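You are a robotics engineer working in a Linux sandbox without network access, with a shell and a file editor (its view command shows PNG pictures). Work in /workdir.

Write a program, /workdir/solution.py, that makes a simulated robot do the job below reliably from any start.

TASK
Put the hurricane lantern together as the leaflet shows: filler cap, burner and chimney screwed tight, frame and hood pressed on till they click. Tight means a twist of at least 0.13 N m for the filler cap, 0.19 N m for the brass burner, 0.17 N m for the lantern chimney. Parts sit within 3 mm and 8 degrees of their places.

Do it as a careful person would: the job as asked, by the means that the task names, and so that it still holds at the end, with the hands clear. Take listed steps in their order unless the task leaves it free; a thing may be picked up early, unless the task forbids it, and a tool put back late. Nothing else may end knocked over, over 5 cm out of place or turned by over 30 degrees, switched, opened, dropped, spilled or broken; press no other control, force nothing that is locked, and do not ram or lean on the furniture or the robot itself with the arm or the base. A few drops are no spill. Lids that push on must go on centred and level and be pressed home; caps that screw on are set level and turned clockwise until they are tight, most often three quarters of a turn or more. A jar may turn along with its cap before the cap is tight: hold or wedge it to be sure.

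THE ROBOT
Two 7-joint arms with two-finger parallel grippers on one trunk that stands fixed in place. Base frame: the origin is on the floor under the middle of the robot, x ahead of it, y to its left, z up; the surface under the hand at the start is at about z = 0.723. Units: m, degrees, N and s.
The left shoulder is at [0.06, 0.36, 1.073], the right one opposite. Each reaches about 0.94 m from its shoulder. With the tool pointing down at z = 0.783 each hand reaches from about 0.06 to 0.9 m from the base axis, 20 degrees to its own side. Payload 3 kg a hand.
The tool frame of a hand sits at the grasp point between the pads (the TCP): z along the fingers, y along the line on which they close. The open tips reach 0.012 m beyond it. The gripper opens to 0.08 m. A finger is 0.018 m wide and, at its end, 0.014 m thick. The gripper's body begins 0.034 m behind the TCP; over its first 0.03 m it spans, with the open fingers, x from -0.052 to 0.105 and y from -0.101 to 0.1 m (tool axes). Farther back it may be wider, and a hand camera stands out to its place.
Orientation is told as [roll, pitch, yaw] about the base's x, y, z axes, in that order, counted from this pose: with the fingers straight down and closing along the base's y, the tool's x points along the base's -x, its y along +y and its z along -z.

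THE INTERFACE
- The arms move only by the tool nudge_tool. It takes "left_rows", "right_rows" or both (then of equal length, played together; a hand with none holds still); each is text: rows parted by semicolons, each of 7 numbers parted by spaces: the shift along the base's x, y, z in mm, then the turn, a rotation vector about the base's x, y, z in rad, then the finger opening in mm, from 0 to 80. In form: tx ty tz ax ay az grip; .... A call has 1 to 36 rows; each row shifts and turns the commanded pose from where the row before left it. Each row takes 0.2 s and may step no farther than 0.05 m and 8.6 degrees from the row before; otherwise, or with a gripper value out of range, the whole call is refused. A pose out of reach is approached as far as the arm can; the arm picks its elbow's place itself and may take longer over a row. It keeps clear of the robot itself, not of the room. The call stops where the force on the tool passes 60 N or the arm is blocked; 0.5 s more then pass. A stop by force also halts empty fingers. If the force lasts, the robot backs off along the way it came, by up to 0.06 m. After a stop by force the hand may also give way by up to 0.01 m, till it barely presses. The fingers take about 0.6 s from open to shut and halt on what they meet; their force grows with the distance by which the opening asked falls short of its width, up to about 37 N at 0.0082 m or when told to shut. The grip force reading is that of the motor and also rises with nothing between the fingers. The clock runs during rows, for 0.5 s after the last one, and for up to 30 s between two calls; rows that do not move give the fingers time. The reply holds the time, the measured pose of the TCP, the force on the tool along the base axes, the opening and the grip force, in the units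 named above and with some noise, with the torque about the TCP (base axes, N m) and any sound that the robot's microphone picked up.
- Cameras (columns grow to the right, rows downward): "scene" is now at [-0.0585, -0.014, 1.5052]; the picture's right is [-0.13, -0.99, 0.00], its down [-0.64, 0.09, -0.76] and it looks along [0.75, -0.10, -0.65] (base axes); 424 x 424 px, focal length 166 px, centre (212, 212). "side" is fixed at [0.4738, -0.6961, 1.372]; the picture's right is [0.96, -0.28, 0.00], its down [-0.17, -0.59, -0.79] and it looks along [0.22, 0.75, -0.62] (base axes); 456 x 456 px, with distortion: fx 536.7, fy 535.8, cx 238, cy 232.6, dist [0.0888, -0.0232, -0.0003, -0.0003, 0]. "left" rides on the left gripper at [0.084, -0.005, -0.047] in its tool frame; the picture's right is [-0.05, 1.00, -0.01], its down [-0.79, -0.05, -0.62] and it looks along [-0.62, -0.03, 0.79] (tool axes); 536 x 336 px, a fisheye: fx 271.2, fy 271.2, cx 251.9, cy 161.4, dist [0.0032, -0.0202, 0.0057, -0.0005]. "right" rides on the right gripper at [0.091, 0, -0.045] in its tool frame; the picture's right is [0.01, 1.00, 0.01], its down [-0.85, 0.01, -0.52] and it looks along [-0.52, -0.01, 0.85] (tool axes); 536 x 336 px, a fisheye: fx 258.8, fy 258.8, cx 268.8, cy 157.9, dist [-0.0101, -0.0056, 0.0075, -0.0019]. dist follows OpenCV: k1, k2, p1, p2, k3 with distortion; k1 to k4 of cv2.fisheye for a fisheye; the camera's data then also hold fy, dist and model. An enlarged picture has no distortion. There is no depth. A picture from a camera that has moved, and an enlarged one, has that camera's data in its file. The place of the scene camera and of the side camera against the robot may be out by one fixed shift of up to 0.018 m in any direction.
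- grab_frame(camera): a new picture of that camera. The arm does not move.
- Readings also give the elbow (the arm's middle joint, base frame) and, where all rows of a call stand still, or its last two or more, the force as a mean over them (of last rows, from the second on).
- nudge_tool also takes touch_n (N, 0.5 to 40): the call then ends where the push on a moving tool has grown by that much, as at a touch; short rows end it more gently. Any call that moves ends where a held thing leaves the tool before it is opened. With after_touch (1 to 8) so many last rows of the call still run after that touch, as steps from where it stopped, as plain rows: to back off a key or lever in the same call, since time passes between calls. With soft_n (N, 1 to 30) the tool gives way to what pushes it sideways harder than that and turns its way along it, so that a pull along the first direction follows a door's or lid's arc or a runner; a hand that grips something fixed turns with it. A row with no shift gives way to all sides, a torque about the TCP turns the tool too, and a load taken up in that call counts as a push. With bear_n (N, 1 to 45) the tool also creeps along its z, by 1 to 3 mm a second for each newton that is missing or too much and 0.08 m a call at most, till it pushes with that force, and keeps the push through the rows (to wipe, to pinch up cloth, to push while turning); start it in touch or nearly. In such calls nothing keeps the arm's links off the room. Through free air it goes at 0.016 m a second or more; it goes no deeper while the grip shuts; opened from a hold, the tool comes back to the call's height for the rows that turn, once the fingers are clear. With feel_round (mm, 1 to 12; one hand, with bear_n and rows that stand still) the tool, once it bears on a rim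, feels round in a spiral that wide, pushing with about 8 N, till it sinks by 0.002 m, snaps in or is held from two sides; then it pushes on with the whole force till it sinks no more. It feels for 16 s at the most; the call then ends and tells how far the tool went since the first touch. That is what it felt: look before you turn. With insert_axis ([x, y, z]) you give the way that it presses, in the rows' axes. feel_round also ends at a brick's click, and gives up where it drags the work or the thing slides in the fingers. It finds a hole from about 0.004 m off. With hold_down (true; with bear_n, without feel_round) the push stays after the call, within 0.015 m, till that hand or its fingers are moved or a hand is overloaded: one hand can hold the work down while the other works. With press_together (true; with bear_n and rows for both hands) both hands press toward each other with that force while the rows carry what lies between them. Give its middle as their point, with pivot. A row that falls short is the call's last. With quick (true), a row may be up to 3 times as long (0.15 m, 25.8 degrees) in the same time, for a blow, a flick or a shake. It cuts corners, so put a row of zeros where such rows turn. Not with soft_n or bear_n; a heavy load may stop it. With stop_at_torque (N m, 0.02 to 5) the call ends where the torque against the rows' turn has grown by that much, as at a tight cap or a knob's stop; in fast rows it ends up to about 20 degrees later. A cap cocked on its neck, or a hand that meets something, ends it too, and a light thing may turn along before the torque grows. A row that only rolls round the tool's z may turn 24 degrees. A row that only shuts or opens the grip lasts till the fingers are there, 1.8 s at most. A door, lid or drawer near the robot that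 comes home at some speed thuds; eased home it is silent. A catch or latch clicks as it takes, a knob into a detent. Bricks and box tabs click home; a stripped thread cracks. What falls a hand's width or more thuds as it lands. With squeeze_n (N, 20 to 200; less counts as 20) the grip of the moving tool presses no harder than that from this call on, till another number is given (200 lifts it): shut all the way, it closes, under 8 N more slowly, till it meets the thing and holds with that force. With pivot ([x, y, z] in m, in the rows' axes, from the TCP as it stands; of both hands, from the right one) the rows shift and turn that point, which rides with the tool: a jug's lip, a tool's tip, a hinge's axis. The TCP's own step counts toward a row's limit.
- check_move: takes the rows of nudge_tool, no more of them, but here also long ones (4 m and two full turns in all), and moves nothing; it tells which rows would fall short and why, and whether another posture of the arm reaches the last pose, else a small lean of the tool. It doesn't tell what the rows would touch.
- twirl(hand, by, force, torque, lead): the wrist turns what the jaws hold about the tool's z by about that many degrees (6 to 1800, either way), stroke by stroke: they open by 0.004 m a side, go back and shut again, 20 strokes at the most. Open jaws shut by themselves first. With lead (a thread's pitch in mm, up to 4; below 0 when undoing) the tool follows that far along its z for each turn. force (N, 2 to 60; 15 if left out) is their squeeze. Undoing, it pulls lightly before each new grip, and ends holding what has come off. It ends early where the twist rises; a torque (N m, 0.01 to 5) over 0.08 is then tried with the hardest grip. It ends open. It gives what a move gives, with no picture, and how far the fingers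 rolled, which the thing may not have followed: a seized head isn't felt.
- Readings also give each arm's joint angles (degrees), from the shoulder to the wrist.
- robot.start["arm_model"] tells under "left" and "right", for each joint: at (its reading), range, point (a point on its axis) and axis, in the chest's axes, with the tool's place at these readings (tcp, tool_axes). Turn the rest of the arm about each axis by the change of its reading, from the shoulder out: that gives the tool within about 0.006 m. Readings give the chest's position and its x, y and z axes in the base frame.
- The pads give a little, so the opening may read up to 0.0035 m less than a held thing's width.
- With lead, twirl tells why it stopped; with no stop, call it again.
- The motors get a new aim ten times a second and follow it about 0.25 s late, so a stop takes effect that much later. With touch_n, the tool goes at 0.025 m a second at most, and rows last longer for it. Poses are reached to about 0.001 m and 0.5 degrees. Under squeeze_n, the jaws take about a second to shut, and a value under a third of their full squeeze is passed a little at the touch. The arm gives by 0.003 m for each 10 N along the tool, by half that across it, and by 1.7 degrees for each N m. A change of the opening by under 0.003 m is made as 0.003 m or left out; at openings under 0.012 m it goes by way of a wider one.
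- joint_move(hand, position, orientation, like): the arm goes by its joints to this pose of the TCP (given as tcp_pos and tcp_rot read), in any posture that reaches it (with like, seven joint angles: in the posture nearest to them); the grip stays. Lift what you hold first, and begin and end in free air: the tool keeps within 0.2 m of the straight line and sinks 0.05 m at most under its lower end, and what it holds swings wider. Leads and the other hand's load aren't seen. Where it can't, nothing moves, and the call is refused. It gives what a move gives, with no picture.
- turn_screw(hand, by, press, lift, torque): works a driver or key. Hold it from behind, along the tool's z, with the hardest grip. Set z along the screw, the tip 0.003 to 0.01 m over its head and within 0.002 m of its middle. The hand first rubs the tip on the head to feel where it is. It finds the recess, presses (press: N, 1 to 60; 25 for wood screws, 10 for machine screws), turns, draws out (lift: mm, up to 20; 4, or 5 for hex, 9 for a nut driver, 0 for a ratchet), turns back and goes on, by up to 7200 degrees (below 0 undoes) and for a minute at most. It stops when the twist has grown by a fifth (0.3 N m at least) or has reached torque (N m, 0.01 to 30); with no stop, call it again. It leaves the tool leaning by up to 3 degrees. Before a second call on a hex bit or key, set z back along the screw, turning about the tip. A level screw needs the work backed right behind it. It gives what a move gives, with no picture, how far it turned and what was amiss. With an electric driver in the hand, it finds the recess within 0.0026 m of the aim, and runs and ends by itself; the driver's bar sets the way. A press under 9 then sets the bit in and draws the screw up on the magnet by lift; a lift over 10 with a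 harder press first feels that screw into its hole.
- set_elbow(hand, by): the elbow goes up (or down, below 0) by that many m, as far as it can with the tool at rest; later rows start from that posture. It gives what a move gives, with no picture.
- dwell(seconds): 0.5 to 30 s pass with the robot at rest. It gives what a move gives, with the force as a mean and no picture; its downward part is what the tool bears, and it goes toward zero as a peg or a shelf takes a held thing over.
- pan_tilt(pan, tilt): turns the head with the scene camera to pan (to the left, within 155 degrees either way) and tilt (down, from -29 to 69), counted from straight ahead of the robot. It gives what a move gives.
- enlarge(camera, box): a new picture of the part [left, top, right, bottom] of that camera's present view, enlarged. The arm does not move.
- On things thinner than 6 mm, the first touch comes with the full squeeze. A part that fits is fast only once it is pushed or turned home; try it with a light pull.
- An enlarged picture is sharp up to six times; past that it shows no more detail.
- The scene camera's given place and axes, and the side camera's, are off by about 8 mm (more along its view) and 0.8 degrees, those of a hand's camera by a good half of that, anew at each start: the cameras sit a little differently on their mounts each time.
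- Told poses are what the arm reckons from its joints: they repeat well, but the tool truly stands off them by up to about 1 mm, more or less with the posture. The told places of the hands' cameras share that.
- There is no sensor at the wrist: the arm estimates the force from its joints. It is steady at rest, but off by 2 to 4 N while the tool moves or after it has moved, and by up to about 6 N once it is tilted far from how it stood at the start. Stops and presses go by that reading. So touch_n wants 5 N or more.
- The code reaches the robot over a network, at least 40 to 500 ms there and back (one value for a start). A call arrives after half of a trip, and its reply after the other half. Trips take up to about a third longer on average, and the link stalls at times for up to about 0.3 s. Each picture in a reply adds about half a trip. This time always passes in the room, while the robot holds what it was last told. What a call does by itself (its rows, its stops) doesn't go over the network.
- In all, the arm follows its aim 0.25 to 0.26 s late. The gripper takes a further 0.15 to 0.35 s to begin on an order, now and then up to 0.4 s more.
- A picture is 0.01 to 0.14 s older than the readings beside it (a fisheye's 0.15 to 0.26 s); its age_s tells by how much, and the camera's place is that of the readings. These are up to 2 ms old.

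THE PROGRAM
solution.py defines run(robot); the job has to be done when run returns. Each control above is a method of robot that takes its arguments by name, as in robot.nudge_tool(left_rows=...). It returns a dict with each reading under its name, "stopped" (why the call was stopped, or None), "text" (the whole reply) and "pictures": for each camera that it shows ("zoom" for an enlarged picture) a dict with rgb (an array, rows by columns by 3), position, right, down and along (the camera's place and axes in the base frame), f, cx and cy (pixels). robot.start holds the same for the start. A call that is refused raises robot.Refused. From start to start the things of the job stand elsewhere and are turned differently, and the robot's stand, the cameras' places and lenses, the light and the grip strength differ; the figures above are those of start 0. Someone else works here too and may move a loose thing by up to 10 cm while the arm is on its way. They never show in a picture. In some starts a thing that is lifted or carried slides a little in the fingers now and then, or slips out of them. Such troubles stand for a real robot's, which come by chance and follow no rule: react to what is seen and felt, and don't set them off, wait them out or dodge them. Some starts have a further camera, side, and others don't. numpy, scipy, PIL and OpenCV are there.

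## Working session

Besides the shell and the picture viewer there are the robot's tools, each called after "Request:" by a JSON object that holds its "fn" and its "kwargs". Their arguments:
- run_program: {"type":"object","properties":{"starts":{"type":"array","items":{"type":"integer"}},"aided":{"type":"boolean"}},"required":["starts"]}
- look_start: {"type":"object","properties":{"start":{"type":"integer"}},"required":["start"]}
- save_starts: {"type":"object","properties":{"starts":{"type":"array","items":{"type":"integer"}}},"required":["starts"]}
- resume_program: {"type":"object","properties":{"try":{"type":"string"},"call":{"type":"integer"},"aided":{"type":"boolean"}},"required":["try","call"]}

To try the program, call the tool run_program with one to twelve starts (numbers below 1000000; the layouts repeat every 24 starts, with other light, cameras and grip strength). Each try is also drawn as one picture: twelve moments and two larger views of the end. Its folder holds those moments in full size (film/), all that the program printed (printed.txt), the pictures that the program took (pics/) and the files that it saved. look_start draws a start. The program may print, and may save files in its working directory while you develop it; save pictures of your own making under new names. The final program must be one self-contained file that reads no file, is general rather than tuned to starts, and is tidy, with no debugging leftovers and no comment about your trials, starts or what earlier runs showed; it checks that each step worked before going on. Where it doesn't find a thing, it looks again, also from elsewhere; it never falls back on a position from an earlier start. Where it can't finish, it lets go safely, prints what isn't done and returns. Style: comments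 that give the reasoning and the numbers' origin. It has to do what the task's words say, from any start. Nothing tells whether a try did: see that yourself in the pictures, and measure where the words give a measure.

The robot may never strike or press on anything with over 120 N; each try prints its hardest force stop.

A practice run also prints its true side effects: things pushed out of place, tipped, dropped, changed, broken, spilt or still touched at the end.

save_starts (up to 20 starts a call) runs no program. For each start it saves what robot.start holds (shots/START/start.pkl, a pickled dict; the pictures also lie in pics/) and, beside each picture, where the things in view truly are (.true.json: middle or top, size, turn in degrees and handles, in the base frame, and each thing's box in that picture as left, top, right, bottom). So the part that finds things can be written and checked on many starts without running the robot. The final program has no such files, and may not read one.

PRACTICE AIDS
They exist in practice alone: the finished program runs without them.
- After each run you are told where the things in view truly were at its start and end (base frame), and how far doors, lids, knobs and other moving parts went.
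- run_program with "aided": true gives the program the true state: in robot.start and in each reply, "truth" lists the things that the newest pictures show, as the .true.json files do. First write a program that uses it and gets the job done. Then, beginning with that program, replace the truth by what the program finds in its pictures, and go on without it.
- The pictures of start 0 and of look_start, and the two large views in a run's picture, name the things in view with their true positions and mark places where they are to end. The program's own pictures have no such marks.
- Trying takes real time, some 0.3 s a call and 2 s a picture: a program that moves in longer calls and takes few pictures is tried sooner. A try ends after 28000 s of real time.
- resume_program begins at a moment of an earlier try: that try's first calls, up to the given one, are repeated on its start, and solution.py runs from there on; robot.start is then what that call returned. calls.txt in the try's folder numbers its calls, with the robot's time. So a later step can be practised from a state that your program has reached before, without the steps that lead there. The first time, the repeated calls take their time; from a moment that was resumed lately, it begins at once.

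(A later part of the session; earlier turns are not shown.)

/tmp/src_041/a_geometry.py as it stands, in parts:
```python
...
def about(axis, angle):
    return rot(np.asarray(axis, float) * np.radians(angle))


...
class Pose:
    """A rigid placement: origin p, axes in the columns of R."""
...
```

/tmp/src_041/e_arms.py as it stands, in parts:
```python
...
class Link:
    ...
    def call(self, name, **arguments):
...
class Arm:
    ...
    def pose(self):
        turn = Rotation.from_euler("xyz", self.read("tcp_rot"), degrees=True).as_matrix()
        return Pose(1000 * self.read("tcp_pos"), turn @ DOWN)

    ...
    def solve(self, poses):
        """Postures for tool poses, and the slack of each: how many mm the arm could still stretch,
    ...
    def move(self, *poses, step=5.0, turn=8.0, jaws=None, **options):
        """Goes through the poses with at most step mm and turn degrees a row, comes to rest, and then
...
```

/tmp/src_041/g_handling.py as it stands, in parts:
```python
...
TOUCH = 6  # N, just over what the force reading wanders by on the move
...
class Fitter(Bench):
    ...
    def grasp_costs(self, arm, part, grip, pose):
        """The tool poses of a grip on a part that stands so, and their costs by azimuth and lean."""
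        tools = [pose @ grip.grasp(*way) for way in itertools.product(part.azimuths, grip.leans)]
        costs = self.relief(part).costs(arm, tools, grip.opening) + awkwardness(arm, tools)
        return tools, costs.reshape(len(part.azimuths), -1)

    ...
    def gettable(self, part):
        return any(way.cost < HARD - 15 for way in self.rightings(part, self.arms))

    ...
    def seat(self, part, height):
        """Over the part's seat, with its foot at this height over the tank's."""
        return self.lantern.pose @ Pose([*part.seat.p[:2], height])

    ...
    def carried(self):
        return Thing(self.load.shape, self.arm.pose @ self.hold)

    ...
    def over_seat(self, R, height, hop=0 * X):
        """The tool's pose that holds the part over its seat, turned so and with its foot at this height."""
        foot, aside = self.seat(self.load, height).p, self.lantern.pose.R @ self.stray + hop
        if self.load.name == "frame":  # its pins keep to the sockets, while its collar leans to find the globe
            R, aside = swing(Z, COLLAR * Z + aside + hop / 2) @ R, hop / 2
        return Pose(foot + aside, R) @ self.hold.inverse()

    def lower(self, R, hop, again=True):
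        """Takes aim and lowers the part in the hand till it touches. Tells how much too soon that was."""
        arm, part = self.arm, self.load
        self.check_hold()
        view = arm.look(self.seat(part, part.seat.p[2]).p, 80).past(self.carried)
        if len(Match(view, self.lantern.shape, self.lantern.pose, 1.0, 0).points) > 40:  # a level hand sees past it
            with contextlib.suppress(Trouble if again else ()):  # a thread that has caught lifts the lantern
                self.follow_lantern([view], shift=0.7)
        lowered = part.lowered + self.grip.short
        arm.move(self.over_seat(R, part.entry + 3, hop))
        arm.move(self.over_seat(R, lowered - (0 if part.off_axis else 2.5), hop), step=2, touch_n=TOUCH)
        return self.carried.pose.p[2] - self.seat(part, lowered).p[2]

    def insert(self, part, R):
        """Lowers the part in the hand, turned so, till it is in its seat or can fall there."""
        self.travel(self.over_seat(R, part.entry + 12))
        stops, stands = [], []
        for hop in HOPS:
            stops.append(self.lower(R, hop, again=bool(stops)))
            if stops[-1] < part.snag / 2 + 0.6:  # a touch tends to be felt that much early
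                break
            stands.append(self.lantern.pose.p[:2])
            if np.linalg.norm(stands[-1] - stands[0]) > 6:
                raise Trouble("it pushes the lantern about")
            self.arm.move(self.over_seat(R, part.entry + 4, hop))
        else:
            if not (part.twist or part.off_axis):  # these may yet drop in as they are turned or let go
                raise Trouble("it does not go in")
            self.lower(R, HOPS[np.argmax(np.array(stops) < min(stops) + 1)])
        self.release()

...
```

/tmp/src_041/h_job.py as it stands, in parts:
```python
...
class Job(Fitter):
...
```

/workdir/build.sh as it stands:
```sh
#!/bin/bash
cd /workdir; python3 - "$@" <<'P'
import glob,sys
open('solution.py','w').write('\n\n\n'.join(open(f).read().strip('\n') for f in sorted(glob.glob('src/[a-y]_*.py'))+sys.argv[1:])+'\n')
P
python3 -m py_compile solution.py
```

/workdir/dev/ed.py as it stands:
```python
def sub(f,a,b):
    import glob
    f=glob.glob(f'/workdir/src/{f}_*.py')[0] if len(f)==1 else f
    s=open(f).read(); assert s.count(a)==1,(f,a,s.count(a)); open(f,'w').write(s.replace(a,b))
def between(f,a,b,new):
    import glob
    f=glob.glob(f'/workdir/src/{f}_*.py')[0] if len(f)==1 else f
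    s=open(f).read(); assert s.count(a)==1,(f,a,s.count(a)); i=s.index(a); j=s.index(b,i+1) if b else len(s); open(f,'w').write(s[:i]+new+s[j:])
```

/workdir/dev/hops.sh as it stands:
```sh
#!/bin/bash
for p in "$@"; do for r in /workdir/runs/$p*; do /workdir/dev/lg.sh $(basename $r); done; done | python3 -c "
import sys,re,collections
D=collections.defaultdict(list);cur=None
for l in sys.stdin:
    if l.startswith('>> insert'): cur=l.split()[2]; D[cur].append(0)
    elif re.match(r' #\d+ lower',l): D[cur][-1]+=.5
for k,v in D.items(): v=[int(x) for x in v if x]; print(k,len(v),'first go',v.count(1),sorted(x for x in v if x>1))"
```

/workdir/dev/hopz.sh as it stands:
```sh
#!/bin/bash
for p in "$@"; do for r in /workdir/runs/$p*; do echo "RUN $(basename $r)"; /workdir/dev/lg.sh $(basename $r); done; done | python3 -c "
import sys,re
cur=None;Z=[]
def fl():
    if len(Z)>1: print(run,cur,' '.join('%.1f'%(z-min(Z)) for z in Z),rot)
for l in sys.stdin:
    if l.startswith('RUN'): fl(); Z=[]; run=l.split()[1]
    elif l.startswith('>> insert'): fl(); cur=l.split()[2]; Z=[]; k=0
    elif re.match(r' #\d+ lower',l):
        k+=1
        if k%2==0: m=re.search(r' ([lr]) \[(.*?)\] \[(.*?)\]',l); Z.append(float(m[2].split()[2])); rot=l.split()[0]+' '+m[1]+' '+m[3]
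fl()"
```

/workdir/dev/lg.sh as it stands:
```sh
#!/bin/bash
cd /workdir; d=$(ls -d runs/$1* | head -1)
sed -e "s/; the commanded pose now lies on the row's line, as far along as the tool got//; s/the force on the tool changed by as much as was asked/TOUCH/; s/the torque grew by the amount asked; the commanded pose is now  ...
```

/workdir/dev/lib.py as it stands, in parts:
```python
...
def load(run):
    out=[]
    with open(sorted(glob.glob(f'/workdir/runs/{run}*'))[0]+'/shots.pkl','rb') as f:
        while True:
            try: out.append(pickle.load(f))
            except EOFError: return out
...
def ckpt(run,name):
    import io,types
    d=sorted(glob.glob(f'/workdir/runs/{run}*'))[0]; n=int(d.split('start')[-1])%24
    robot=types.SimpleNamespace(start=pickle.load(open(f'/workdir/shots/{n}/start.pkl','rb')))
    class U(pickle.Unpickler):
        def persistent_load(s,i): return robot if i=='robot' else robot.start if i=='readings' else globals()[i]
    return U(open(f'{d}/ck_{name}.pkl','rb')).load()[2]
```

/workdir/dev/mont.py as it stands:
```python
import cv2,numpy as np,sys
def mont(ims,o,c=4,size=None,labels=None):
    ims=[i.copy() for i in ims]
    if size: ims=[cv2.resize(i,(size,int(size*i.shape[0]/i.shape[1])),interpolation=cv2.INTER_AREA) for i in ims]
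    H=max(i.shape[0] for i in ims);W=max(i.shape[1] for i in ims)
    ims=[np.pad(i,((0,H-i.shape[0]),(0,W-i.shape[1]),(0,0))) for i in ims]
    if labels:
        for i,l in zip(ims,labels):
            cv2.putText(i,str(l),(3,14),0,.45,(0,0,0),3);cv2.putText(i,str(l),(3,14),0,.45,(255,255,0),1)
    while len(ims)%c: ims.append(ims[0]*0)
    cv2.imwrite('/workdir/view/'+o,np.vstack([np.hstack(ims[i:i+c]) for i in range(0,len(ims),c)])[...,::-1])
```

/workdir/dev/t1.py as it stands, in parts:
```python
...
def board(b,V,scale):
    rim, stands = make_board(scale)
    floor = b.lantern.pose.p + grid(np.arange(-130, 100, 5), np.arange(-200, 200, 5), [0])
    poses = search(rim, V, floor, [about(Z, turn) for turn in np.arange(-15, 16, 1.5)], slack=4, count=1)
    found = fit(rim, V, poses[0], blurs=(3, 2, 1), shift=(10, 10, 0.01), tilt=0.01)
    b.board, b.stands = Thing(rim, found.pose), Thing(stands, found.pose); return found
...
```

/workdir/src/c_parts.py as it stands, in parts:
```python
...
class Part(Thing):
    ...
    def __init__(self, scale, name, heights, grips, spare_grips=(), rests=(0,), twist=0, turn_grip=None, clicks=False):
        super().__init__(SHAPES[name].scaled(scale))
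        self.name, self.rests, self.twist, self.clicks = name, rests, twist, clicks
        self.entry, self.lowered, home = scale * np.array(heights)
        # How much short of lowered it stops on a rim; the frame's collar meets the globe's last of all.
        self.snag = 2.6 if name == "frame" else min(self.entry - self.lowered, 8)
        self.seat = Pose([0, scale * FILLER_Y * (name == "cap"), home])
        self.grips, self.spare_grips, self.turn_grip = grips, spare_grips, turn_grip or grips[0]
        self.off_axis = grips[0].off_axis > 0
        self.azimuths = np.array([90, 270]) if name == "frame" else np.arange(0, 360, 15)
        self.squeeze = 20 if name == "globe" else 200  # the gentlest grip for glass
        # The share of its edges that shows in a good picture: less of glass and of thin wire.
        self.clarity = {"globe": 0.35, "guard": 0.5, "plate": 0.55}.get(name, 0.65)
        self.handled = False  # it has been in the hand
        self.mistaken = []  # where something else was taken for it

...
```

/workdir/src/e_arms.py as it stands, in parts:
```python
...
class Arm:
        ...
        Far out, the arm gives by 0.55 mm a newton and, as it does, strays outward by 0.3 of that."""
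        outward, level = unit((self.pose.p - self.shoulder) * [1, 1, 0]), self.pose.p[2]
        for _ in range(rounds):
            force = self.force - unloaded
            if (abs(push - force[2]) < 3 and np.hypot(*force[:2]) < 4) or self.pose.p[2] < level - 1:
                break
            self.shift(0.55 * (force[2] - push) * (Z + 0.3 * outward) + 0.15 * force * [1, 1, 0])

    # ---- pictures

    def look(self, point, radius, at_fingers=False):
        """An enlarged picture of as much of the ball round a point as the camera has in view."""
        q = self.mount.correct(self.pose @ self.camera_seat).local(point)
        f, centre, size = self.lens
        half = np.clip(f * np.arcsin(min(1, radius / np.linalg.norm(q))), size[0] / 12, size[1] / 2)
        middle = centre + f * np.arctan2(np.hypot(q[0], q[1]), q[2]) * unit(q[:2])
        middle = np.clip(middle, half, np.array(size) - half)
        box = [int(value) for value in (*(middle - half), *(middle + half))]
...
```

```bash
cd /workdir; dev/hopz.sh 036 037 038 040 | grep -E "frame" | cut -c1-150; for d in runs/03[678]_* runs/040_*; do echo -n "$(basename $d | sed s/_start/:/) "; grep -E "<< inspect (globe|guard) high home" $d/log.txt | tail -2 | sed 's/.*off \(\[[^]]*\]\).*/\1/' | tr -s ' ' | tr '\n' ' '; echo -n "| "; done
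```

```text
037_start75 frame 2.6 2.5 2.9 2.4 2.4 2.5 2.5 2.1 12.2 2.2 12.2 12.3 2.2 0.0 #656 r -0.6 73.6 -176.7
037_start79 frame 3.4 0.0 #504 r 1.2 -60.2 7.1
037_start91 frame 0.2 0.1 0.3 9.9 0.1 0.2 0.2 9.8 0.3 9.3 0.1 0.2 9.8 9.9 0.0 #523 r -0.7 -53. 16.5
037_start91 frame 3.4 3.4 3.4 3.3 3.5 3.2 3.4 2.9 2.8 13.1 0.0 #628 r 0.1 -53.1 15.4
036:72 [-0.1 0.3 0.2] [ 0.9 -1.4 0.1] | 036:74 [-1.6 0.3 -0.5] [-0.7 0. -0.8] | 036:76 [1.9 0.8 0.1] [ 1.3 0.4 -0.4] | 036:77 [ 0.5 1.5 -0.1] [-0.5 1.1 -0.4] | 036:78 [ 1.7 -0.6 -0.3] [ 1.6 -0.6 -0.3] | 036:81 [-0.9 0.9 -0.1] [-0.6 0.3 -0.3] | 036:82 [-0.1 1.1 -0.2] [-0.1 0.6 -0.5] | 036:83 [ 0.6 -0.6 -0.1] [ 0.6 -0.5 -0. ] | 036:85 [-0.9 -0.4 0.2] [-0.5 0.4 -0.1] | 036:92 [ 0.2 -0.4 0. ] [0.6 0.1 0. ] | 037:73 | 037:75 [ 0.4 -1.2 0.1] [-1.4 0.3 -0.2] | 037:79 [ 2.8 -1.3 -0. ] [ 2.2 -1. -0.2] | 037:80 [ 0.7 0.9 -0.3] [ 1.5 -0.6 -0.5] | 037:84 [-0.7 -0.6 0.3] [ 0.1 -0.4 -0.6] | 037:86 | 037:87 [ 2. -1.6 -0.4] [ 0.9 -1. -0.4] | 037:88 | 037:89 [ 0.7 -1.1 -0.2] [ 1. -1.1 -0.3] | 037:91 [-0.9 -0.6 0.5] [-1.1 -0.6 0.4] | 038:73 [ 0.3 0. -0.3] [ 0. 0.5 -0.2] | 038:86 [0.4 0.9 0.4] [-0.1 0.5 -0.2] | 038:88 [-0.1 1.2 -0.1] [-0.2 1.2 -0.1] | 038:93 [0.5 0.7 0.2] [-0.4 0.2 -0.1] | 038:94 [-0.3 1.4 -0.3] [0.2 1.2 0. ] | 038:95 [-0.5 0.3 -0. ] [-0.3 0.4 -0.2] | 038:96 [-1.7 0.6 -0.3] [ 0.9 1.1 -0.4] | 038:97 [ 0.8 -0.8 -0.3] [ 0.6 -0.8 -0.4] | 038:98 [-0.8 1.1 0.1] [-0.4 0.6 -0.1] | 038:99 [-0.2 -1.2 -0.4] [-0.3 -1.3 -0.3] | 040:100 [0.5 1. 0.3] [-0.1 0.7 -0.2] | 040:101 [0.4 1.5 0.2] [ 0.2 1.8 -0.2] | 040:102 [-1.2 -2. 0.3] [ 1.4 -1. 0. ] | 040:103 [-0.2 1.8 -0. ] [-0.2 2.2 -0.4] | 040:104 [ 2.6 0.3 -0.4] [ 1.8 -0.6 -0.7] | 040:105 [ 0.8 -0.2 -0.1] [ 0.9 -0.9 -0.2] | 040:106 [ 1.4 0.6 -0.4] [ 1.1 -0.1 -0.5] | 040:107 | 040:108 [ 0.1 -2.6 -0.1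] [ 0.8 -1.5 0.1] | 040:109 [ 0.2 -2.5 0.6] [-1.7 -0.6 -0.3] | 
```

```bash
cd /workdir/dev; cat > e_.py <<'E'
from ed import *
sub('e','''    # ---- pictures
''','''    def feel_round(self, width):
        """On a rim, feels round in a spiral this wide (mm), till the tool sinks or gives up."""
        rows = {f"{self.name}_rows": ";".join([f"0 0 0 0 0 0 {self.opening}"] * 3)}
        self.link.call("nudge_tool", **rows, bear_n=6, feel_round=width, insert_axis=[0, 0, -1])
        self.aim = self.pose

    # ---- pictures
''')
between('g','''        arm.move(self.over_seat(R, lowered - (0 if part.off_axis''','''    def insert(''','''        arm.move(self.over_seat(R, lowered - (0 if part.off_axis else 2.5), hop), step=2, touch_n=TOUCH)
        level = self.seat(part, lowered).p[2]
        if part.name == "globe" and self.carried.pose.p[2] - level > part.snag:  # it has next to no play
            arm.feel_round(4)
        return self.carried.pose.p[2] - level

''')
sub('g','''            if stops[-1] < part.snag / 2 + 0.6:  # a touch tends to be felt that much early
''','''            if stops[-1] <= part.snag:
''')
sub('c','''        # How much short of lowered it stops on a rim; the frame's collar meets the globe's last of all.
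        self.snag = 2.6 if name == "frame" else min(self.entry - self.lowered, 8)
''','''        # Stopped by more than this short of lowered, it stands on a rim: half the rim's height, and the 0.6 mm
        # by which a touch tends to be felt early. The frame's collar meets the globe's rim last of all.
        self.snag = (2.6 if name == "frame" else min(self.entry - self.lowered, 8)) / 2 + 0.6
''')
E
python3 e_.py; rm e_.py; cd ..; grep -n "snag" src/*.py; sed -n '/def lower/,/def move_tank/p' src/g_handling.py
cat > dev/x4.py <<'E'
_low=Fitter.lower
def _xlow(self,R,hop,again=True):
    if self.load.name=='globe' and not again: hop=hop+1.5*about(Z,NCALL[0]*77)@X
    return _low(self,R,hop,again)
Job.lower=_xlow
E
./build.sh dev/dbg.py dev/x4.py
```

```text
src/c_parts.py:123:        self.snag = (2.6 if name == "frame" else min(self.entry - self.lowered, 8)) / 2 + 0.6
src/g_handling.py:292:        if part.name == "globe" and self.carried.pose.p[2] - level > part.snag:  # it has next to no play
src/g_handling.py:302:            if stops[-1] <= part.snag:
    def lower(self, R, hop, again=True):
        """Takes aim and lowers the part in the hand till it touches. Tells how much too soon that was."""
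        arm, part = self.arm, self.load
        self.check_hold()
        view = arm.look(self.seat(part, part.seat.p[2]).p, 80).past(self.carried)
        if len(Match(view, self.lantern.shape, self.lantern.pose, 1.0, 0).points) > 40:  # a level hand sees past it
            with contextlib.suppress(Trouble if again else ()):  # a thread that has caught lifts the lantern
                self.follow_lantern([view], shift=0.7)
        lowered = part.lowered + self.grip.short
        arm.move(self.over_seat(R, part.entry + 3, hop))
        arm.move(self.over_seat(R, lowered - (0 if part.off_axis else 2.5), hop), step=2, touch_n=TOUCH)
        level = self.seat(part, lowered).p[2]
        if part.name == "globe" and self.carried.pose.p[2] - level > part.snag:  # it has next to no play
            arm.feel_round(4)
        return self.carried.pose.p[2] - level

    def insert(self, part, R):
        """Lowers the part in the hand, turned so, till it is in its seat or can fall there."""
        self.travel(self.over_seat(R, part.entry + 12))
        stops, stands = [], []
        for hop in HOPS:
            stops.append(self.lower(R, hop, again=bool(stops)))
            if stops[-1] <= part.snag:
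                break
            stands.append(self.lantern.pose.p[:2])
            if np.linalg.norm(stands[-1] - stands[0]) > 6:
                raise Trouble("it pushes the lantern about")
            self.arm.move(self.over_seat(R, part.entry + 4, hop))
        else:
            if not (part.twist or part.off_axis):  # these may yet drop in as they are turned or let go
                raise Trouble("it does not go in")
            self.lower(R, HOPS[np.argmax(np.array(stops) < min(stops) + 1)])
        self.release()

    def move_tank(self):
```

```bash
cd /workdir; sed -i 's/bear_n=6, feel_round/bear_n=8, feel_round/' src/e_arms.py; ./build.sh dev/dbg.py dev/x4.py
```

```text
(no output)
```

Request:
{"fn": "run_program", "kwargs": {"starts": [88,117,118,120,121,122,123,124,125,126], "aided": true}}

```text
start 88: the program ran to its end; ended at 1248 s after 660 calls; force stops 0; side effects: none; picture: runs/044_start88/film.png
truly, at the start (base frame, m): lantern tank middle [0.779, 0.105, 0.742], turned -18.0 degrees; wick holder middle [0.823, 0.456, 0.745], turned 159.0 degrees; burner cone middle [0.636, 0.014, 0.743], turned 125.0 degrees; globe plate middle [0.76, 0.4, 0.734], turned -3.0 degrees; glass globe middle [0.816, -0.013, 0.755], turned -170.0 degrees; wire guard middle [0.854, -0.137, 0.742], turned -129.0 degrees; filler cap middle [0.584, 0.266, 0.725], turned -37.0 degrees; brass burner middle [0.684, 0.259, 0.733], turned 133.0 degrees; lantern frame middle [0.688, -0.154, 0.736], turned 62.0 degrees; lantern chimney middle [0.855, 0.234, 0.734], turned 165.0 degrees; lantern hood middle [0.595, 0.174, 0.732], turned -105.0 degrees; grey felt board middle [0.743, 0.117, 0.734], turned -83.0 degrees; yellow baby t-shirt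 middle [0.828, -0.352, 0.746], its own corners (two of the hem, then the upper outer ends) [[0.797, -0.375, 0.721], [0.774, -0.314, 0.716], [0.78, -0.297, 0.715], [0.899, -0.394, 0.715]], the middle of its top edge [0.813, -0.318, 0.748], 21% lying open; pink washing basket middle [0.822, -0.347, 0.739], turned -83.0 degrees
truly, at the end (base frame, m): lantern tank middle [0.722, 0.077, 0.742], turned -77.0 degrees; wick holder middle [0.722, 0.077, 0.773], turned 124.0 degrees; burner cone middle [0.722, 0.077, 0.777], turned 92.0 degrees; globe plate middle [0.722, 0.077, 0.782], turned -20.0 degrees; glass globe middle [0.722, 0.077, 0.818], turned 176.0 degrees; wire guard middle [0.722, 0.077, 0.805], turned -145.0 degrees; filler cap middle [0.681, 0.067, 0.759], turned -78.0 degrees; brass burner middle [0.722, 0.077, 0.767], turned 178.0 degrees; lantern frame middle [0.722, 0.077, 0.812], turned 103.0 degrees; lantern chimney middle [0.722, 0.077, 0.882], turned 176.0 degrees; lantern hood middle [0.722, 0.077, 0.906], turned -106.0 degrees; teal pile middle [0.711, 0.585, 0.76], turned -83.0 degrees; folded baby t-shirt middle [0.718, 0.584, 0.74], turned -83.0 degrees; folded baby t-shirt middle [0.713, 0.585, 0.72], turned -84.0 degrees
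The lantern is together.
calls 660 2866s

start 117: the program ran to its end; ended at 1570 s after 823 calls; force stops 0; side effects: none; picture: runs/044_start117/film.png
truly, at the start (base frame, m): lantern tank middle [0.773, 0.053, 0.748], turned -82.0 degrees; wick holder middle [0.87, 0.123, 0.751], turned 166.0 degrees; burner cone middle [0.789, 0.162, 0.749], turned 67.0 degrees; globe plate middle [0.798, 0.294, 0.741], turned 48.0 degrees; glass globe middle [0.841, -0.099, 0.761], turned 41.0 degrees; wire guard middle [0.828, -0.247, 0.749], turned 29.0 degrees; filler cap middle [0.56, -0.166, 0.726], turned 61.0 degrees; brass burner middle [0.655, 0.022, 0.74], turned 75.0 degrees; lantern frame middle [0.696, -0.262, 0.742], turned 141.0 degrees; lantern chimney middle [0.669, -0.04, 0.741], turned 98.0 degrees; lantern hood middle [0.569, 0.134, 0.733], turned -116.0 degrees; yellow baby t-shirt middle [0.785, -0.447, 0.755], its own corners (two of the hem, then the upper outer ends) [[0.751, -0.467, 0.729], [0.735, -0.404, 0.724], [0.742, -0.388, 0.724], [0.851, -0.496, 0.724]], the middle of its top edge [0.773, -0.411, 0.756], 21% lying open; pink washing basket middle [0.779, -0.442, 0.747], turned -89.0 degrees; grey felt board middle [0.759, 0.031, 0.741], turned -88.0 degrees; teal pile middle [0.762, 0.497, 0.769], turned -89.0 degrees; folded baby t-shirt middle [0.769, 0.495, 0.749], turned -88.0 degrees
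truly, at the end (base frame, m): lantern tank middle [0.731, 0.063, 0.748], turned -58.0 degrees; wick holder middle [0.731, 0.063, 0.777], turned -132.0 degrees; burner cone middle [0.732, 0.062, 0.781], turned 34.0 degrees; globe plate middle [0.731, 0.063, 0.785], turned 43.0 degrees; glass globe middle [0.731, 0.063, 0.819], turned 67.0 degrees; wire guard middle [0.731, 0.063, 0.807], turned 98.0 degrees; filler cap middle [0.697, 0.042, 0.764], turned -47.0 degrees; brass burner middle [0.731, 0.063, 0.772], turned 2.0 degrees; lantern frame middle [0.731, 0.063, 0.814], turned 122.0 degrees; lantern chimney middle [0.731, 0.063, 0.879], turned -59.0 degrees; lantern hood middle [0.731, 0.063, 0.902], turned -114.0 degrees; teal pile middle [0.762, 0.497, 0.769], turned -89.0 degrees; folded baby t-shirt middle [0.769, 0.495, 0.749], turned -88.0 degrees; yellow baby t-shirt middle [0.785, -0.447, 0.755], its own corners (two of the hem, then the upper outer ends) [[0.751, -0.467, 0.729], [0.735, -0.404, 0.724], [0.742, -0.388, 0.724], [0.851, -0.496, 0.724]], the middle of its top edge [0.773, -0.411, 0.756], 21% lying open; folded baby t-shirt middle [0.764, 0.497, 0.729], turned -90.0 degrees; pink washing basket middle [0.779, -0.442, 0.747], turned -89.0 degrees
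The lantern is together.
calls 823 3292s

start 118: the program ran to its end; ended at 1734 s after 781 calls; force stops 0; side effects: none; picture: runs/044_start118/film.png
truly, at the start (base frame, m): lantern tank middle [0.808, 0.155, 0.759], turned 84.0 degrees; wick holder middle [0.768, 0.294, 0.762], turned 149.0 degrees; burner cone middle [0.585, 0.438, 0.757], turned -19.0 degrees; globe plate middle [0.785, 0.411, 0.752], turned -141.0 degrees; glass globe middle [0.778, 0.006, 0.772], turned -137.0 degrees; wire guard middle [0.814, -0.148, 0.759], turned 145.0 degrees; filler cap middle [0.621, 0.244, 0.743], turned -73.0 degrees; brass burner middle [0.704, 0.314, 0.751], turned -116.0 degrees; lantern frame middle [0.68, -0.101, 0.755], turned -64.0 degrees; lantern chimney middle [0.664, 0.055, 0.752], turned 88.0 degrees; lantern hood middle [0.528, 0.224, 0.744], turned 130.0 degrees; teal pile middle [0.754, 0.62, 0.78], turned -88.0 degrees; folded baby t-shirt middle [0.761, 0.618, 0.76], turned -87.0 degrees; folded baby t-shirt middle [0.756, 0.62, 0.74], turned -89.0 degrees; grey felt board middle [0.747, 0.151, 0.752], turned -88.0 degrees
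truly, at the end (base frame, m): lantern tank middle [0.675, 0.16, 0.759], turned -73.0 degrees; wick holder middle [0.675, 0.161, 0.788], turned 136.0 degrees; burner cone middle [0.675, 0.161, 0.791], turned -103.0 degrees; globe plate middle [0.675, 0.16, 0.796], turned -159.0 degrees; glass globe middle [0.675, 0.16, 0.83], turned -119.0 degrees; wire guard middle [0.675, 0.161, 0.818], turned -137.0 degrees; filler cap middle [0.637, 0.149, 0.775], turned 73.0 degrees; brass burner middle [0.675, 0.16, 0.783], turned 107.0 degrees; lantern frame middle [0.675, 0.16, 0.824], turned 107.0 degrees; lantern chimney middle [0.675, 0.16, 0.889], turned -176.0 degrees; lantern hood middle [0.675, 0.16, 0.911], turned 132.0 degrees; yellow baby t-shirt middle [0.795, -0.323, 0.766], its own corners (two of the hem, then the upper outer ends) [[0.762, -0.344, 0.741], [0.744, -0.281, 0.736], [0.751, -0.265, 0.735], [0.862, -0.371, 0.735]], the middle of its top edge [0.782, -0.287, 0.768], 21% lying open; teal pile middle [0.754, 0.62, 0.78], turned -88.0 degrees; pink washing basket middle [0.789, -0.318, 0.76], turned -88.0 degrees; folded baby t-shirt middle [0.761, 0.618, 0.76], turned -87.0 degrees
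cone: stopped in row 20 (left hand): the held thing left the tool; the commanded pose is now the measured one
frame: stopped in row 5 (left hand): the held thing left the tool; the commanded pose is now the measured one
frame: stopped in row 5 (right hand): the held thing left the tool; the commanded pose is now the measured one
The lantern is together.
calls 781 3275s

start 120: the program ran to its end; ended at 1257 s after 628 calls; force stops 0; side effects: none; picture: runs/044_start120/film.png
truly, at the start (base frame, m): lantern tank middle [0.787, -0.013, 0.752], turned 20.0 degrees; wick holder middle [0.911, 0.139, 0.755], turned -23.0 degrees; burner cone middle [0.774, 0.088, 0.753], turned -47.0 degrees; globe plate middle [0.838, 0.209, 0.745], turned 110.0 degrees; glass globe middle [0.828, -0.172, 0.765], turned -132.0 degrees; wire guard middle [0.811, -0.286, 0.752], turned -138.0 degrees; filler cap middle [0.613, 0.128, 0.73], turned -158.0 degrees; brass burner middle [0.699, 0.157, 0.744], turned 106.0 degrees; lantern frame middle [0.657, -0.251, 0.748], turned -167.0 degrees; lantern chimney middle [0.668, -0.115, 0.745], turned -79.0 degrees; lantern hood middle [0.538, -0.065, 0.737], turned 80.0 degrees; teal pile middle [0.806, 0.44, 0.773], turned -94.0 degrees; folded baby t-shirt middle [0.812, 0.438, 0.753], turned -93.0 degrees; grey felt board middle [0.77, -0.047, 0.745], turned -95.0 degrees; folded baby t-shirt middle [0.808, 0.44, 0.733], turned -95.0 degrees; yellow baby t-shirt middle [0.747, -0.502, 0.759], its own corners (two of the hem, then the upper outer ends) [[0.711, -0.519, 0.733], [0.701, -0.454, 0.728], [0.71, -0.439, 0.728], [0.808, -0.556, 0.728]], the middle of its top edge [0.738, -0.465, 0.76],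 21% lying open
truly, at the end (base frame, m): lantern tank middle [0.727, -0.03, 0.752], turned -87.0 degrees; wick holder middle [0.726, -0.029, 0.781], turned -65.0 degrees; burner cone middle [0.727, -0.03, 0.785], turned -86.0 degrees; globe plate middle [0.727, -0.03, 0.789], turned 56.0 degrees; glass globe middle [0.727, -0.03, 0.823], turned -117.0 degrees; wire guard middle [0.727, -0.03, 0.811], turned -123.0 degrees; filler cap middle [0.687, -0.032, 0.768], turned -129.0 degrees; brass burner middle [0.727, -0.03, 0.776], turned -85.0 degrees; lantern frame middle [0.727, -0.03, 0.818], turned 93.0 degrees; lantern chimney middle [0.727, -0.03, 0.883], turned -45.0 degrees; lantern hood middle [0.727, -0.03, 0.906], turned 82.0 degrees; yellow baby t-shirt middle [0.747, -0.502, 0.759], its own corners (two of the hem, then the upper outer ends) [[0.711, -0.519, 0.733], [0.701, -0.454, 0.728], [0.71, -0.439, 0.728], [0.808, -0.556, 0.728]], the middle of its top edge [0.738, -0.465, 0.76], 21% lying open; pink washing basket middle [0.741, -0.496, 0.752], turned -94.0 degrees; teal pile middle [0.806, 0.44, 0.773], turned -94.0 degrees; folded baby t-shirt middle [0.812, 0.438, 0.753], turned -93.0 degrees
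The lantern is together.
calls 628 2456s

start 121: the program ran to its end; ended at 1514 s after 646 calls; force stops 0; side effects: none; picture: runs/044_start121/film.png
truly, at the start (base frame, m): lantern tank middle [0.758, 0.114, 0.755], turned 7.0 degrees; wick holder middle [0.906, 0.195, 0.751], turned 102.0 degrees; burner cone middle [0.661, -0.058, 0.756], turned -21.0 degrees; globe plate middle [0.811, 0.291, 0.747], turned -125.0 degrees; glass globe middle [0.79, -0.117, 0.767], turned -166.0 degrees; wire guard middle [0.823, -0.241, 0.755], turned 140.0 degrees; filler cap middle [0.571, 0.005, 0.733], turned -23.0 degrees; brass burner middle [0.73, 0.235, 0.747], turned -84.0 degrees; lantern frame middle [0.665, -0.229, 0.749], turned 119.0 degrees; lantern chimney middle [0.878, 0.15, 0.748], turned -127.0 degrees; lantern hood middle [0.559, -0.091, 0.74], turned 47.0 degrees; grey felt board middle [0.753, 0.034, 0.747], turned -93.0 degrees; yellow baby t-shirt middle [0.763, -0.442, 0.762], its own corners (two of the hem, then the upper outer ends) [[0.728, -0.46, 0.736], [0.716, -0.396, 0.731], [0.724, -0.38, 0.73], [0.826, -0.495, 0.731]], the middle of its top edge [0.753, -0.406, 0.763], 21% lying open; teal pile middle [0.796, 0.501, 0.776], turned -92.0 degrees; pink washing basket middle [0.757, -0.437, 0.754], turned -93.0 degrees; folded baby t-shirt middle [0.803, 0.499, 0.756], turned -92.0 degrees
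truly, at the end (base frame, m): lantern tank middle [0.737, -0.007, 0.755], turned -94.0 degrees; wick holder middle [0.737, -0.008, 0.784], turned 54.0 degrees; burner cone middle [0.737, -0.007, 0.787], turned -27.0 degrees; globe plate middle [0.738, -0.007, 0.792], turned -155.0 degrees; glass globe middle [0.737, -0.008, 0.825], turned -154.0 degrees; wire guard middle [0.738, -0.008, 0.813], turned 147.0 degrees; filler cap middle [0.697, -0.005, 0.771], turned -21.0 degrees; brass burner middle [0.737, -0.007, 0.779], turned -123.0 degrees; lantern frame middle [0.737, -0.007, 0.82], turned 86.0 degrees; lantern chimney middle [0.737, -0.007, 0.885], turned -77.0 degrees; lantern hood middle [0.737, -0.007, 0.907], turned 43.0 degrees; yellow baby t-shirt middle [0.763, -0.442, 0.762], its own corners (two of the hem, then the upper outer ends) [[0.728, -0.46, 0.736], [0.716, -0.396, 0.731], [0.724, -0.38, 0.73], [0.826, -0.495, 0.731]], the middle of its top edge [0.753, -0.406, 0.763], 21% lying open; pink washing basket middle [0.757, -0.437, 0.754], turned -93.0 degrees; teal pile middle [0.796, 0.501, 0.776], turned -92.0 degrees; folded baby t-shirt middle [0.803, 0.499, 0.756], turned -92.0 degrees
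The lantern is together.
calls 646 3320s

start 122: the program ran to its end; ended at 1582 s after 724 calls; force stops 0; side effects: none; picture: runs/044_start122/film.png
truly, at the start (base frame, m): lantern tank middle [0.779, -0.032, 0.755], turned -110.0 degrees; wick holder middle [0.908, 0.241, 0.758], turned 54.0 degrees; burner cone middle [0.644, -0.146, 0.756], turned 4.0 degrees; globe plate middle [0.834, 0.271, 0.747], turned -9.0 degrees; glass globe middle [0.838, -0.177, 0.768], turned 140.0 degrees; wire guard middle [0.827, -0.293, 0.755], turned -89.0 degrees; filler cap middle [0.766, 0.166, 0.738], turned -120.0 degrees; brass burner middle [0.652, 0.21, 0.746], turned -114.0 degrees; lantern frame middle [0.689, -0.231, 0.75], turned 27.0 degrees; lantern chimney middle [0.733, 0.303, 0.747], turned 0.0 degrees; lantern hood middle [0.604, 0.078, 0.742], turned 138.0 degrees; grey felt board middle [0.771, -0.006, 0.747], turned -93.0 degrees; yellow baby t-shirt middle [0.779, -0.482, 0.76], its own corners (two of the hem, then the upper outer ends) [[0.745, -0.501, 0.734], [0.733, -0.436, 0.729], [0.741, -0.421, 0.728], [0.842, -0.535, 0.728]], the middle of its top edge [0.77, -0.446, 0.761], 21% lying open; pink washing basket middle [0.774, -0.477, 0.756], turned -93.0 degrees; teal pile middle [0.816, 0.461, 0.773], turned -93.0 degrees; folded baby t-shirt middle [0.823, 0.459, 0.753], turned -92.0 degrees
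truly, at the end (base frame, m): lantern tank middle [0.707, -0.032, 0.755], turned -75.0 degrees; wick holder middle [0.707, -0.032, 0.786], turned 50.0 degrees; burner cone middle [0.707, -0.032, 0.789], turned 18.0 degrees; globe plate middle [0.707, -0.032, 0.794], turned -56.0 degrees; glass globe middle [0.707, -0.032, 0.831], turned 157.0 degrees; wire guard middle [0.706, -0.032, 0.818], turned -76.0 degrees; filler cap middle [0.665, -0.043, 0.772], turned 84.0 degrees; brass burner middle [0.707, -0.032, 0.78], turned -54.0 degrees; lantern frame middle [0.707, -0.032, 0.825], turned 105.0 degrees; lantern chimney middle [0.707, -0.032, 0.895], turned 118.0 degrees; lantern hood middle [0.707, -0.032, 0.919], turned 153.0 degrees; yellow baby t-shirt middle [0.779, -0.482, 0.76], its own corners (two of the hem, then the upper outer ends) [[0.745, -0.501, 0.734], [0.733, -0.436, 0.729], [0.741, -0.421, 0.728], [0.842, -0.535, 0.728]], the middle of its top edge [0.77, -0.446, 0.761], 21% lying open; pink washing basket middle [0.774, -0.477, 0.756], turned -93.0 degrees; teal pile middle [0.816, 0.461, 0.773], turned -93.0 degrees
The lantern is together.
calls 724 3331s

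start 123: the program ran to its end; ended at 1362 s after 713 calls; force stops 0; side effects: none; picture: runs/044_start123/film.png
truly, at the start (base frame, m): lantern tank middle [0.778, 0.093, 0.758], turned -98.0 degrees; wick holder middle [0.678, 0.332, 0.761], turned -114.0 degrees; burner cone middle [0.642, 0.004, 0.759], turned 168.0 degrees; globe plate middle [0.794, 0.365, 0.751], turned 35.0 degrees; glass globe middle [0.752, -0.059, 0.771], turned 23.0 degrees; wire guard middle [0.92, -0.184, 0.756], turned 163.0 degrees; filler cap middle [0.558, 0.277, 0.736], turned -31.0 degrees; brass burner middle [0.56, 0.14, 0.744], turned 103.0 degrees; lantern frame middle [0.733, -0.186, 0.754], turned -75.0 degrees; lantern chimney middle [0.744, 0.191, 0.751], turned -111.0 degrees; lantern hood middle [0.645, 0.272, 0.749], turned -166.0 degrees; grey felt board middle [0.755, 0.101, 0.751], turned -88.0 degrees; yellow baby t-shirt middle [0.815, -0.37, 0.765], its own corners (two of the hem, then the upper outer ends) [[0.782, -0.392, 0.739], [0.763, -0.329, 0.734], [0.769, -0.313, 0.733], [0.884, -0.415, 0.733]], the middle of its top edge [0.801, -0.335, 0.766], 21% lying open
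truly, at the end (base frame, m): lantern tank middle [0.727, 0.065, 0.758], turned -86.0 degrees; wick holder middle [0.727, 0.065, 0.787], turned -95.0 degrees; burner cone middle [0.727, 0.066, 0.791], turned 127.0 degrees; globe plate middle [0.727, 0.066, 0.796], turned 9.0 degrees; glass globe middle [0.727, 0.066, 0.83], turned 27.0 degrees; wire guard middle [0.999, -0.187, 0.752], turned 166.0 degrees; filler cap middle [0.686, 0.062, 0.774], turned 52.0 degrees; brass burner middle [0.727, 0.065, 0.782], turned -119.0 degrees; lantern frame middle [0.733, -0.186, 0.754], turned -75.0 degrees; lantern chimney middle [0.744, 0.191, 0.751], turned -111.0 degrees; lantern hood middle [0.645, 0.272, 0.749], turned -166.0 degrees; teal pile middle [0.74, 0.571, 0.779], turned -86.0 degrees; folded baby t-shirt middle [0.747, 0.57, 0.759], turned -85.0 degrees; folded baby t-shirt middle [0.742, 0.571, 0.739], turned -87.0 degrees; yellow baby t-shirt middle [0.815, -0.37, 0.765], its own corners (two of the hem, then the upper outer ends) [[0.782, -0.392, 0.739], [0.763, -0.329, 0.734], [0.769, -0.313, 0.733], [0.884, -0.415, 0.733]], the middle of its top edge [0.801, -0.335, 0.766], 21% lying open
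guard: it has been moved
guard: no hand can get at it
guard: no hand can get at it
guard: no hand can get at it
guard: no hand can get at it
guard: no hand can get at it
Not put on: guard, frame, chimney, hood
calls 713 2464s

start 124: the program ran to its end; ended at 1520 s after 710 calls; force stops 0; side effects: none; picture: runs/044_start124/film.png
truly, at the start (base frame, m): lantern tank middle [0.791, 0.069, 0.75], turned -88.0 degrees; wick holder middle [0.644, 0.401, 0.746], turned -16.0 degrees; burner cone middle [0.759, -0.075, 0.751], turned 28.0 degrees; globe plate middle [0.793, 0.331, 0.742], turned -31.0 degrees; glass globe middle [0.845, -0.079, 0.763], turned -144.0 degrees; wire guard middle [0.853, -0.215, 0.75], turned 12.0 degrees; filler cap middle [0.677, 0.098, 0.734], turned 137.0 degrees; brass burner middle [0.607, 0.256, 0.74], turned 130.0 degrees; lantern frame middle [0.677, -0.189, 0.744], turned 159.0 degrees; lantern chimney middle [0.845, 0.231, 0.743], turned -173.0 degrees; lantern hood middle [0.583, 0.139, 0.734], turned -12.0 degrees; grey felt board middle [0.763, 0.064, 0.742], turned -86.0 degrees; yellow baby t-shirt middle [0.823, -0.408, 0.756], its own corners (two of the hem, then the upper outer ends) [[0.791, -0.43, 0.731], [0.772, -0.367, 0.726], [0.778, -0.351, 0.725], [0.892, -0.453, 0.725]], the middle of its top edge [0.809, -0.373, 0.758], 21% lying open; pink washing basket middle [0.817, -0.403, 0.75], turned -86.0 degrees
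truly, at the end (base frame, m): lantern tank middle [0.679, 0.185, 0.75], turned -71.0 degrees; wick holder middle [0.679, 0.186, 0.779], turned 18.0 degrees; burner cone middle [0.68, 0.185, 0.783], turned 47.0 degrees; globe plate middle [0.68, 0.185, 0.787], turned -46.0 degrees; glass globe middle [0.679, 0.185, 0.822], turned -111.0 degrees; wire guard middle [0.68, 0.185, 0.81], turned 78.0 degrees; filler cap middle [0.641, 0.172, 0.766], turned -70.0 degrees; brass burner middle [0.679, 0.185, 0.774], turned -56.0 degrees; lantern frame middle [0.679, 0.185, 0.817], turned -71.0 degrees; lantern chimney middle [0.679, 0.185, 0.883], turned -65.0 degrees; lantern hood middle [0.679, 0.185, 0.905], turned -83.0 degrees; teal pile middle [0.755, 0.534, 0.77], turned -86.0 degrees; folded baby t-shirt middle [0.762, 0.532, 0.75], turned -86.0 degrees; folded baby t-shirt middle [0.758, 0.534, 0.73], turned -87.0 degrees
frame: stopped in row 9 (right hand): the held thing left the tool; the commanded pose is now the measured one
The lantern is together.
calls 710 3003s

start 125: the program ran to its end; ended at 1202 s after 595 calls; force stops 0; side effects: none; picture: runs/044_start125/film.png
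truly, at the start (base frame, m): lantern tank middle [0.766, 0.124, 0.755], turned -115.0 degrees; wick holder middle [0.671, 0.381, 0.758], turned 117.0 degrees; burner cone middle [0.652, 0.075, 0.756], turned 10.0 degrees; globe plate middle [0.77, 0.381, 0.748], turned 18.0 degrees; glass globe middle [0.807, -0.072, 0.768], turned 116.0 degrees; wire guard middle [0.888, -0.169, 0.754], turned 179.0 degrees; filler cap middle [0.696, 0.253, 0.74], turned -109.0 degrees; brass burner middle [0.549, 0.182, 0.741], turned -53.0 degrees; lantern frame middle [0.66, -0.063, 0.751], turned 168.0 degrees; lantern chimney middle [0.81, 0.208, 0.748], turned -77.0 degrees; lantern hood middle [0.542, 0.026, 0.74], turned -73.0 degrees; yellow baby t-shirt middle [0.779, -0.355, 0.762], its own corners (two of the hem, then the upper outer ends) [[0.746, -0.376, 0.737], [0.729, -0.313, 0.731], [0.735, -0.296, 0.731], [0.846, -0.403, 0.731]], the middle of its top edge [0.766, -0.319, 0.764], 21% lying open; pink washing basket middle [0.773, -0.35, 0.755], turned -88.0 degrees; grey felt board middle [0.732, 0.119, 0.748], turned -88.0 degrees
truly, at the end (base frame, m): lantern tank middle [0.672, 0.164, 0.755], turned -72.0 degrees; wick holder middle [0.672, 0.164, 0.784], turned 59.0 degrees; burner cone middle [0.672, 0.164, 0.788], turned 60.0 degrees; globe plate middle [0.672, 0.164, 0.793], turned 9.0 degrees; glass globe middle [0.672, 0.164, 0.827], turned 137.0 degrees; wire guard middle [0.672, 0.164, 0.815], turned -175.0 degrees; filler cap middle [0.634, 0.152, 0.771], turned -70.0 degrees; brass burner middle [0.672, 0.164, 0.779], turned -47.0 degrees; lantern frame middle [0.672, 0.164, 0.821], turned 108.0 degrees; lantern chimney middle [0.672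, 0.164, 0.886], turned 84.0 degrees; lantern hood middle [0.672, 0.164, 0.909], turned -56.0 degrees; teal pile middle [0.739, 0.588, 0.776], turned -88.0 degrees; yellow baby t-shirt middle [0.779, -0.355, 0.762], its own corners (two of the hem, then the upper outer ends) [[0.746, -0.376, 0.737], [0.729, -0.313, 0.731], [0.735, -0.296, 0.731], [0.846, -0.403, 0.731]], the middle of its top edge [0.766, -0.319, 0.764], 21% lying open; folded baby t-shirt middle [0.746, 0.586, 0.756], turned -87.0 degrees; pink washing basket middle [0.773, -0.35, 0.755], turned -88.0 degrees; folded baby t-shirt middle [0.741, 0.588, 0.736], turned -89.0 degrees
The lantern is together.
calls 595 2429s

start 126: the program ran to its end; ended at 1217 s after 645 calls; force stops 0; side effects: none; picture: runs/044_start126/film.png
truly, at the start (base frame, m): lantern tank middle [0.787, 0.105, 0.749], turned 2.0 degrees; wick holder middle [0.81, 0.228, 0.752], turned -45.0 degrees; burner cone middle [0.667, 0.009, 0.75], turned 69.0 degrees; globe plate middle [0.83, 0.319, 0.742], turned 170.0 degrees; glass globe middle [0.794, -0.07, 0.762], turned -44.0 degrees; wire guard middle [0.844, -0.225, 0.75], turned 150.0 degrees; filler cap middle [0.604, -0.141, 0.727], turned 145.0 degrees; brass burner middle [0.602, 0.236, 0.735], turned -21.0 degrees; lantern frame middle [0.717, -0.137, 0.784], turned -49.0 degrees; lantern chimney middle [0.904, 0.253, 0.742], turned -83.0 degrees; lantern hood middle [0.67, 0.156, 0.74], turned -79.0 degrees; yellow baby t-shirt middle [0.813, -0.432, 0.756], its own corners (two of the hem, then the upper outer ends) [[0.78, -0.453, 0.73], [0.764, -0.389, 0.725], [0.771, -0.373, 0.724], [0.879, -0.481, 0.724]], the middle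 of its top edge [0.801, -0.396, 0.757], 21% lying open; pink washing basket middle [0.808, -0.427, 0.749], turned -89.0 degrees; grey felt board middle [0.784, 0.055, 0.742], turned -90.0 degrees
truly, at the end (base frame, m): lantern tank middle [0.753, 0.074, 0.749], turned -96.0 degrees; wick holder middle [0.752, 0.074, 0.778], turned -81.0 degrees; burner cone middle [0.753, 0.074, 0.782], turned 30.0 degrees; globe plate middle [0.752, 0.075, 0.787], turned 131.0 degrees; glass globe middle [0.752, 0.074, 0.821], turned -19.0 degrees; wire guard middle [0.753, 0.074, 0.809], turned 160.0 degrees; filler cap middle [0.712, 0.078, 0.765], turned 17.0 degrees; brass burner middle [0.753, 0.074, 0.773], turned -64.0 degrees; lantern frame middle [0.753, 0.074, 0.816], turned -96.0 degrees; lantern chimney middle [0.753, 0.074, 0.882], turned 62.0 degrees; lantern hood middle [0.753, 0.074, 0.904], turned -84.0 degrees; teal pile middle [0.789, 0.511, 0.77], turned -89.0 degrees; folded baby t-shirt middle [0.796, 0.51, 0.749], turned -88.0 degrees; yellow baby t-shirt middle [0.813, -0.432, 0.756], its own corners (two of the hem, then the upper outer ends) [[0.78, -0.453, 0.73], [0.764, -0.389, 0.725], [0.771, -0.373, 0.724], [0.879, -0.481, 0.724]], the middle of its top edge [0.801, -0.396, 0.757], 21% lying open
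The lantern is together.
calls 645 2732s
```

```bash
cd /workdir; for d in runs/044_*; do grep -h "feel_round" $d/log.txt | sed 's/.*} //; s/F\[.*touch://; s/stopped in row . (.* hand)//; s/; the comm.*//' | cut -c1-150; grep -h "<< inspect globe" $d/log.txt | cut -c1-70 | head -1; done; dev/hops.sh 044 | grep -E "globe|frame"; cd dev; cat > t23.py <<'E'
from lib import *
j=ckpt('044_start123','guard'); g=j.loose[0]; a=j.arms[1]
print(a.shoulder,np.linalg.norm(a.zero_tool.p-a.pivots[4]),j.board.pose.p,g.pose.p,g.pose.tilt)
z=j.board.pose.p[2]-6.5
for x in (950,960,970,980,990,999):
    g.pose=Pose([x,-187,z]); grip=g.grips[0]
    tools,c=j.grasp_costs(a,g,grip,g.pose); sl=a.solve(tools)[1].reshape(c.shape); k=np.unravel_index(sl.argmax(),c.shape); m=np.unravel_index(c.argmin(),c.shape)
    print(x,'slack %.0f'%sl.max(),g.azimuths[k[0]],grip.leans[k[1]],'cost %.0f'%c.min(),g.azimuths[m[0]],grip.leans[m[1]],j.gettable(g))
E
python3 t23.py
```

```text
r [736.4 50. 869.4] [ -6.4 -35.4 30.7]  [-0.0002, -0.0007, -0.0008]']
r [737.2 50.4 868.6] [ -2.3 -35.5 25.1]  [-0.0011, -0.0005, -0.0004]']
r [736.8 51.2 868.1] [ -2.9 -36.2 28.5]  [-0.0003, -0.0004, -0.0005]']
r [737.7 53.7 866.1] [ -2.9 -33.3 27.2]  [-0.0012, 0.0, -0.0019]']
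<< inspect globe high home off [ 2.9 -0.2  0.8] tilt 0.8 T:tank [746, 
l [680.2 160.4 875.4] [ 0.3 -10.7 -21.3]  [-0.0005, 0.0022, -0.0061]', ': it sank and bears again, or is held from two sides
<< inspect globe high home off [ 2.5  1.  -0.1] tilt 0.1 T:tank [678, 
r [733.4 -20.4 863.7] [ 0.2 -10.5 29. ]  [-0.0019, 0.0007, -0.0059]', ': it sank and bears again, or is held from two sides
<< inspect globe high home off [0.5 1.6 0.2] tilt 0.1 T:tank [732, -23
<< inspect globe high home off [ 1.1 -0.4  0.1] tilt 0.1 T:tank [745, 
<< inspect globe high home off [ 2.1  0.  -0.4] tilt 0.6 T:tank [705, 
l [728.3 65. 870.4] [ 0. -10.1 -26.1]  [-0.0001, 0.0005, -0.0056]', ': it sank and bears again, or is held from two sides
<< inspect globe high home off [0.7 1.8 0.1] tilt 0.1 T:tank [727, 65,
r [686.8 187.8 864.4] [ 0.2 -20.1 42.4]  [0.0012, -0.0023, -0.0059]', ': it sank and bears again, or is held from two sides
<< inspect globe high home off [ 2.1 -0.3  0.2] tilt 0.5 T:tank [684, 
r [674. 166.1 867.9] [ 0.7 -10.7 35.3]  [0.0021, -0.0011, -0.0006]']
<< inspect globe high home off [ 0.9 -0.4  0.3] tilt 0.2 T:tank [672, 
r [750.5 67.1 862.5] [ 0.2 -10.4 34. ]  [-0.0012, -0.0025, -0.0056]', ': it sank and bears again, or is held from two sides
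<< inspect globe high home off [-0.4 -0.8 -0. ] tilt 0.1 T:tank [754, 
l [725.9 75.2 863.6] [ 0. -29.8 -20. ]  [-0.0005, 0.0029, -0.0063]', ': it sank and bears again, or is held from two sides
<< inspect globe high home off [-1.4  0.3 -0.1] tilt 0.3 T:tank [726, 
globe 10 first go 9 [5]
frame 9 first go 7 [3, 7]
[  60.18 -359.97 1073.1 ] 224.92988226581292 [754.41 100.42 734.3 ] [ 917.38 -184.02  733.22] 6.5169926395005415
950 slack 5 150 -60 cost 14 150 -60 True
960 slack -0 45 60 cost inf 0 0 False
970 slack -12 45 72 cost inf 0 0 False
980 slack -20 45 72 cost inf 0 0 False
990 slack -29 165 -72 cost inf 0 0 False
999 slack -37 165 -72 cost inf 0 0 False
```

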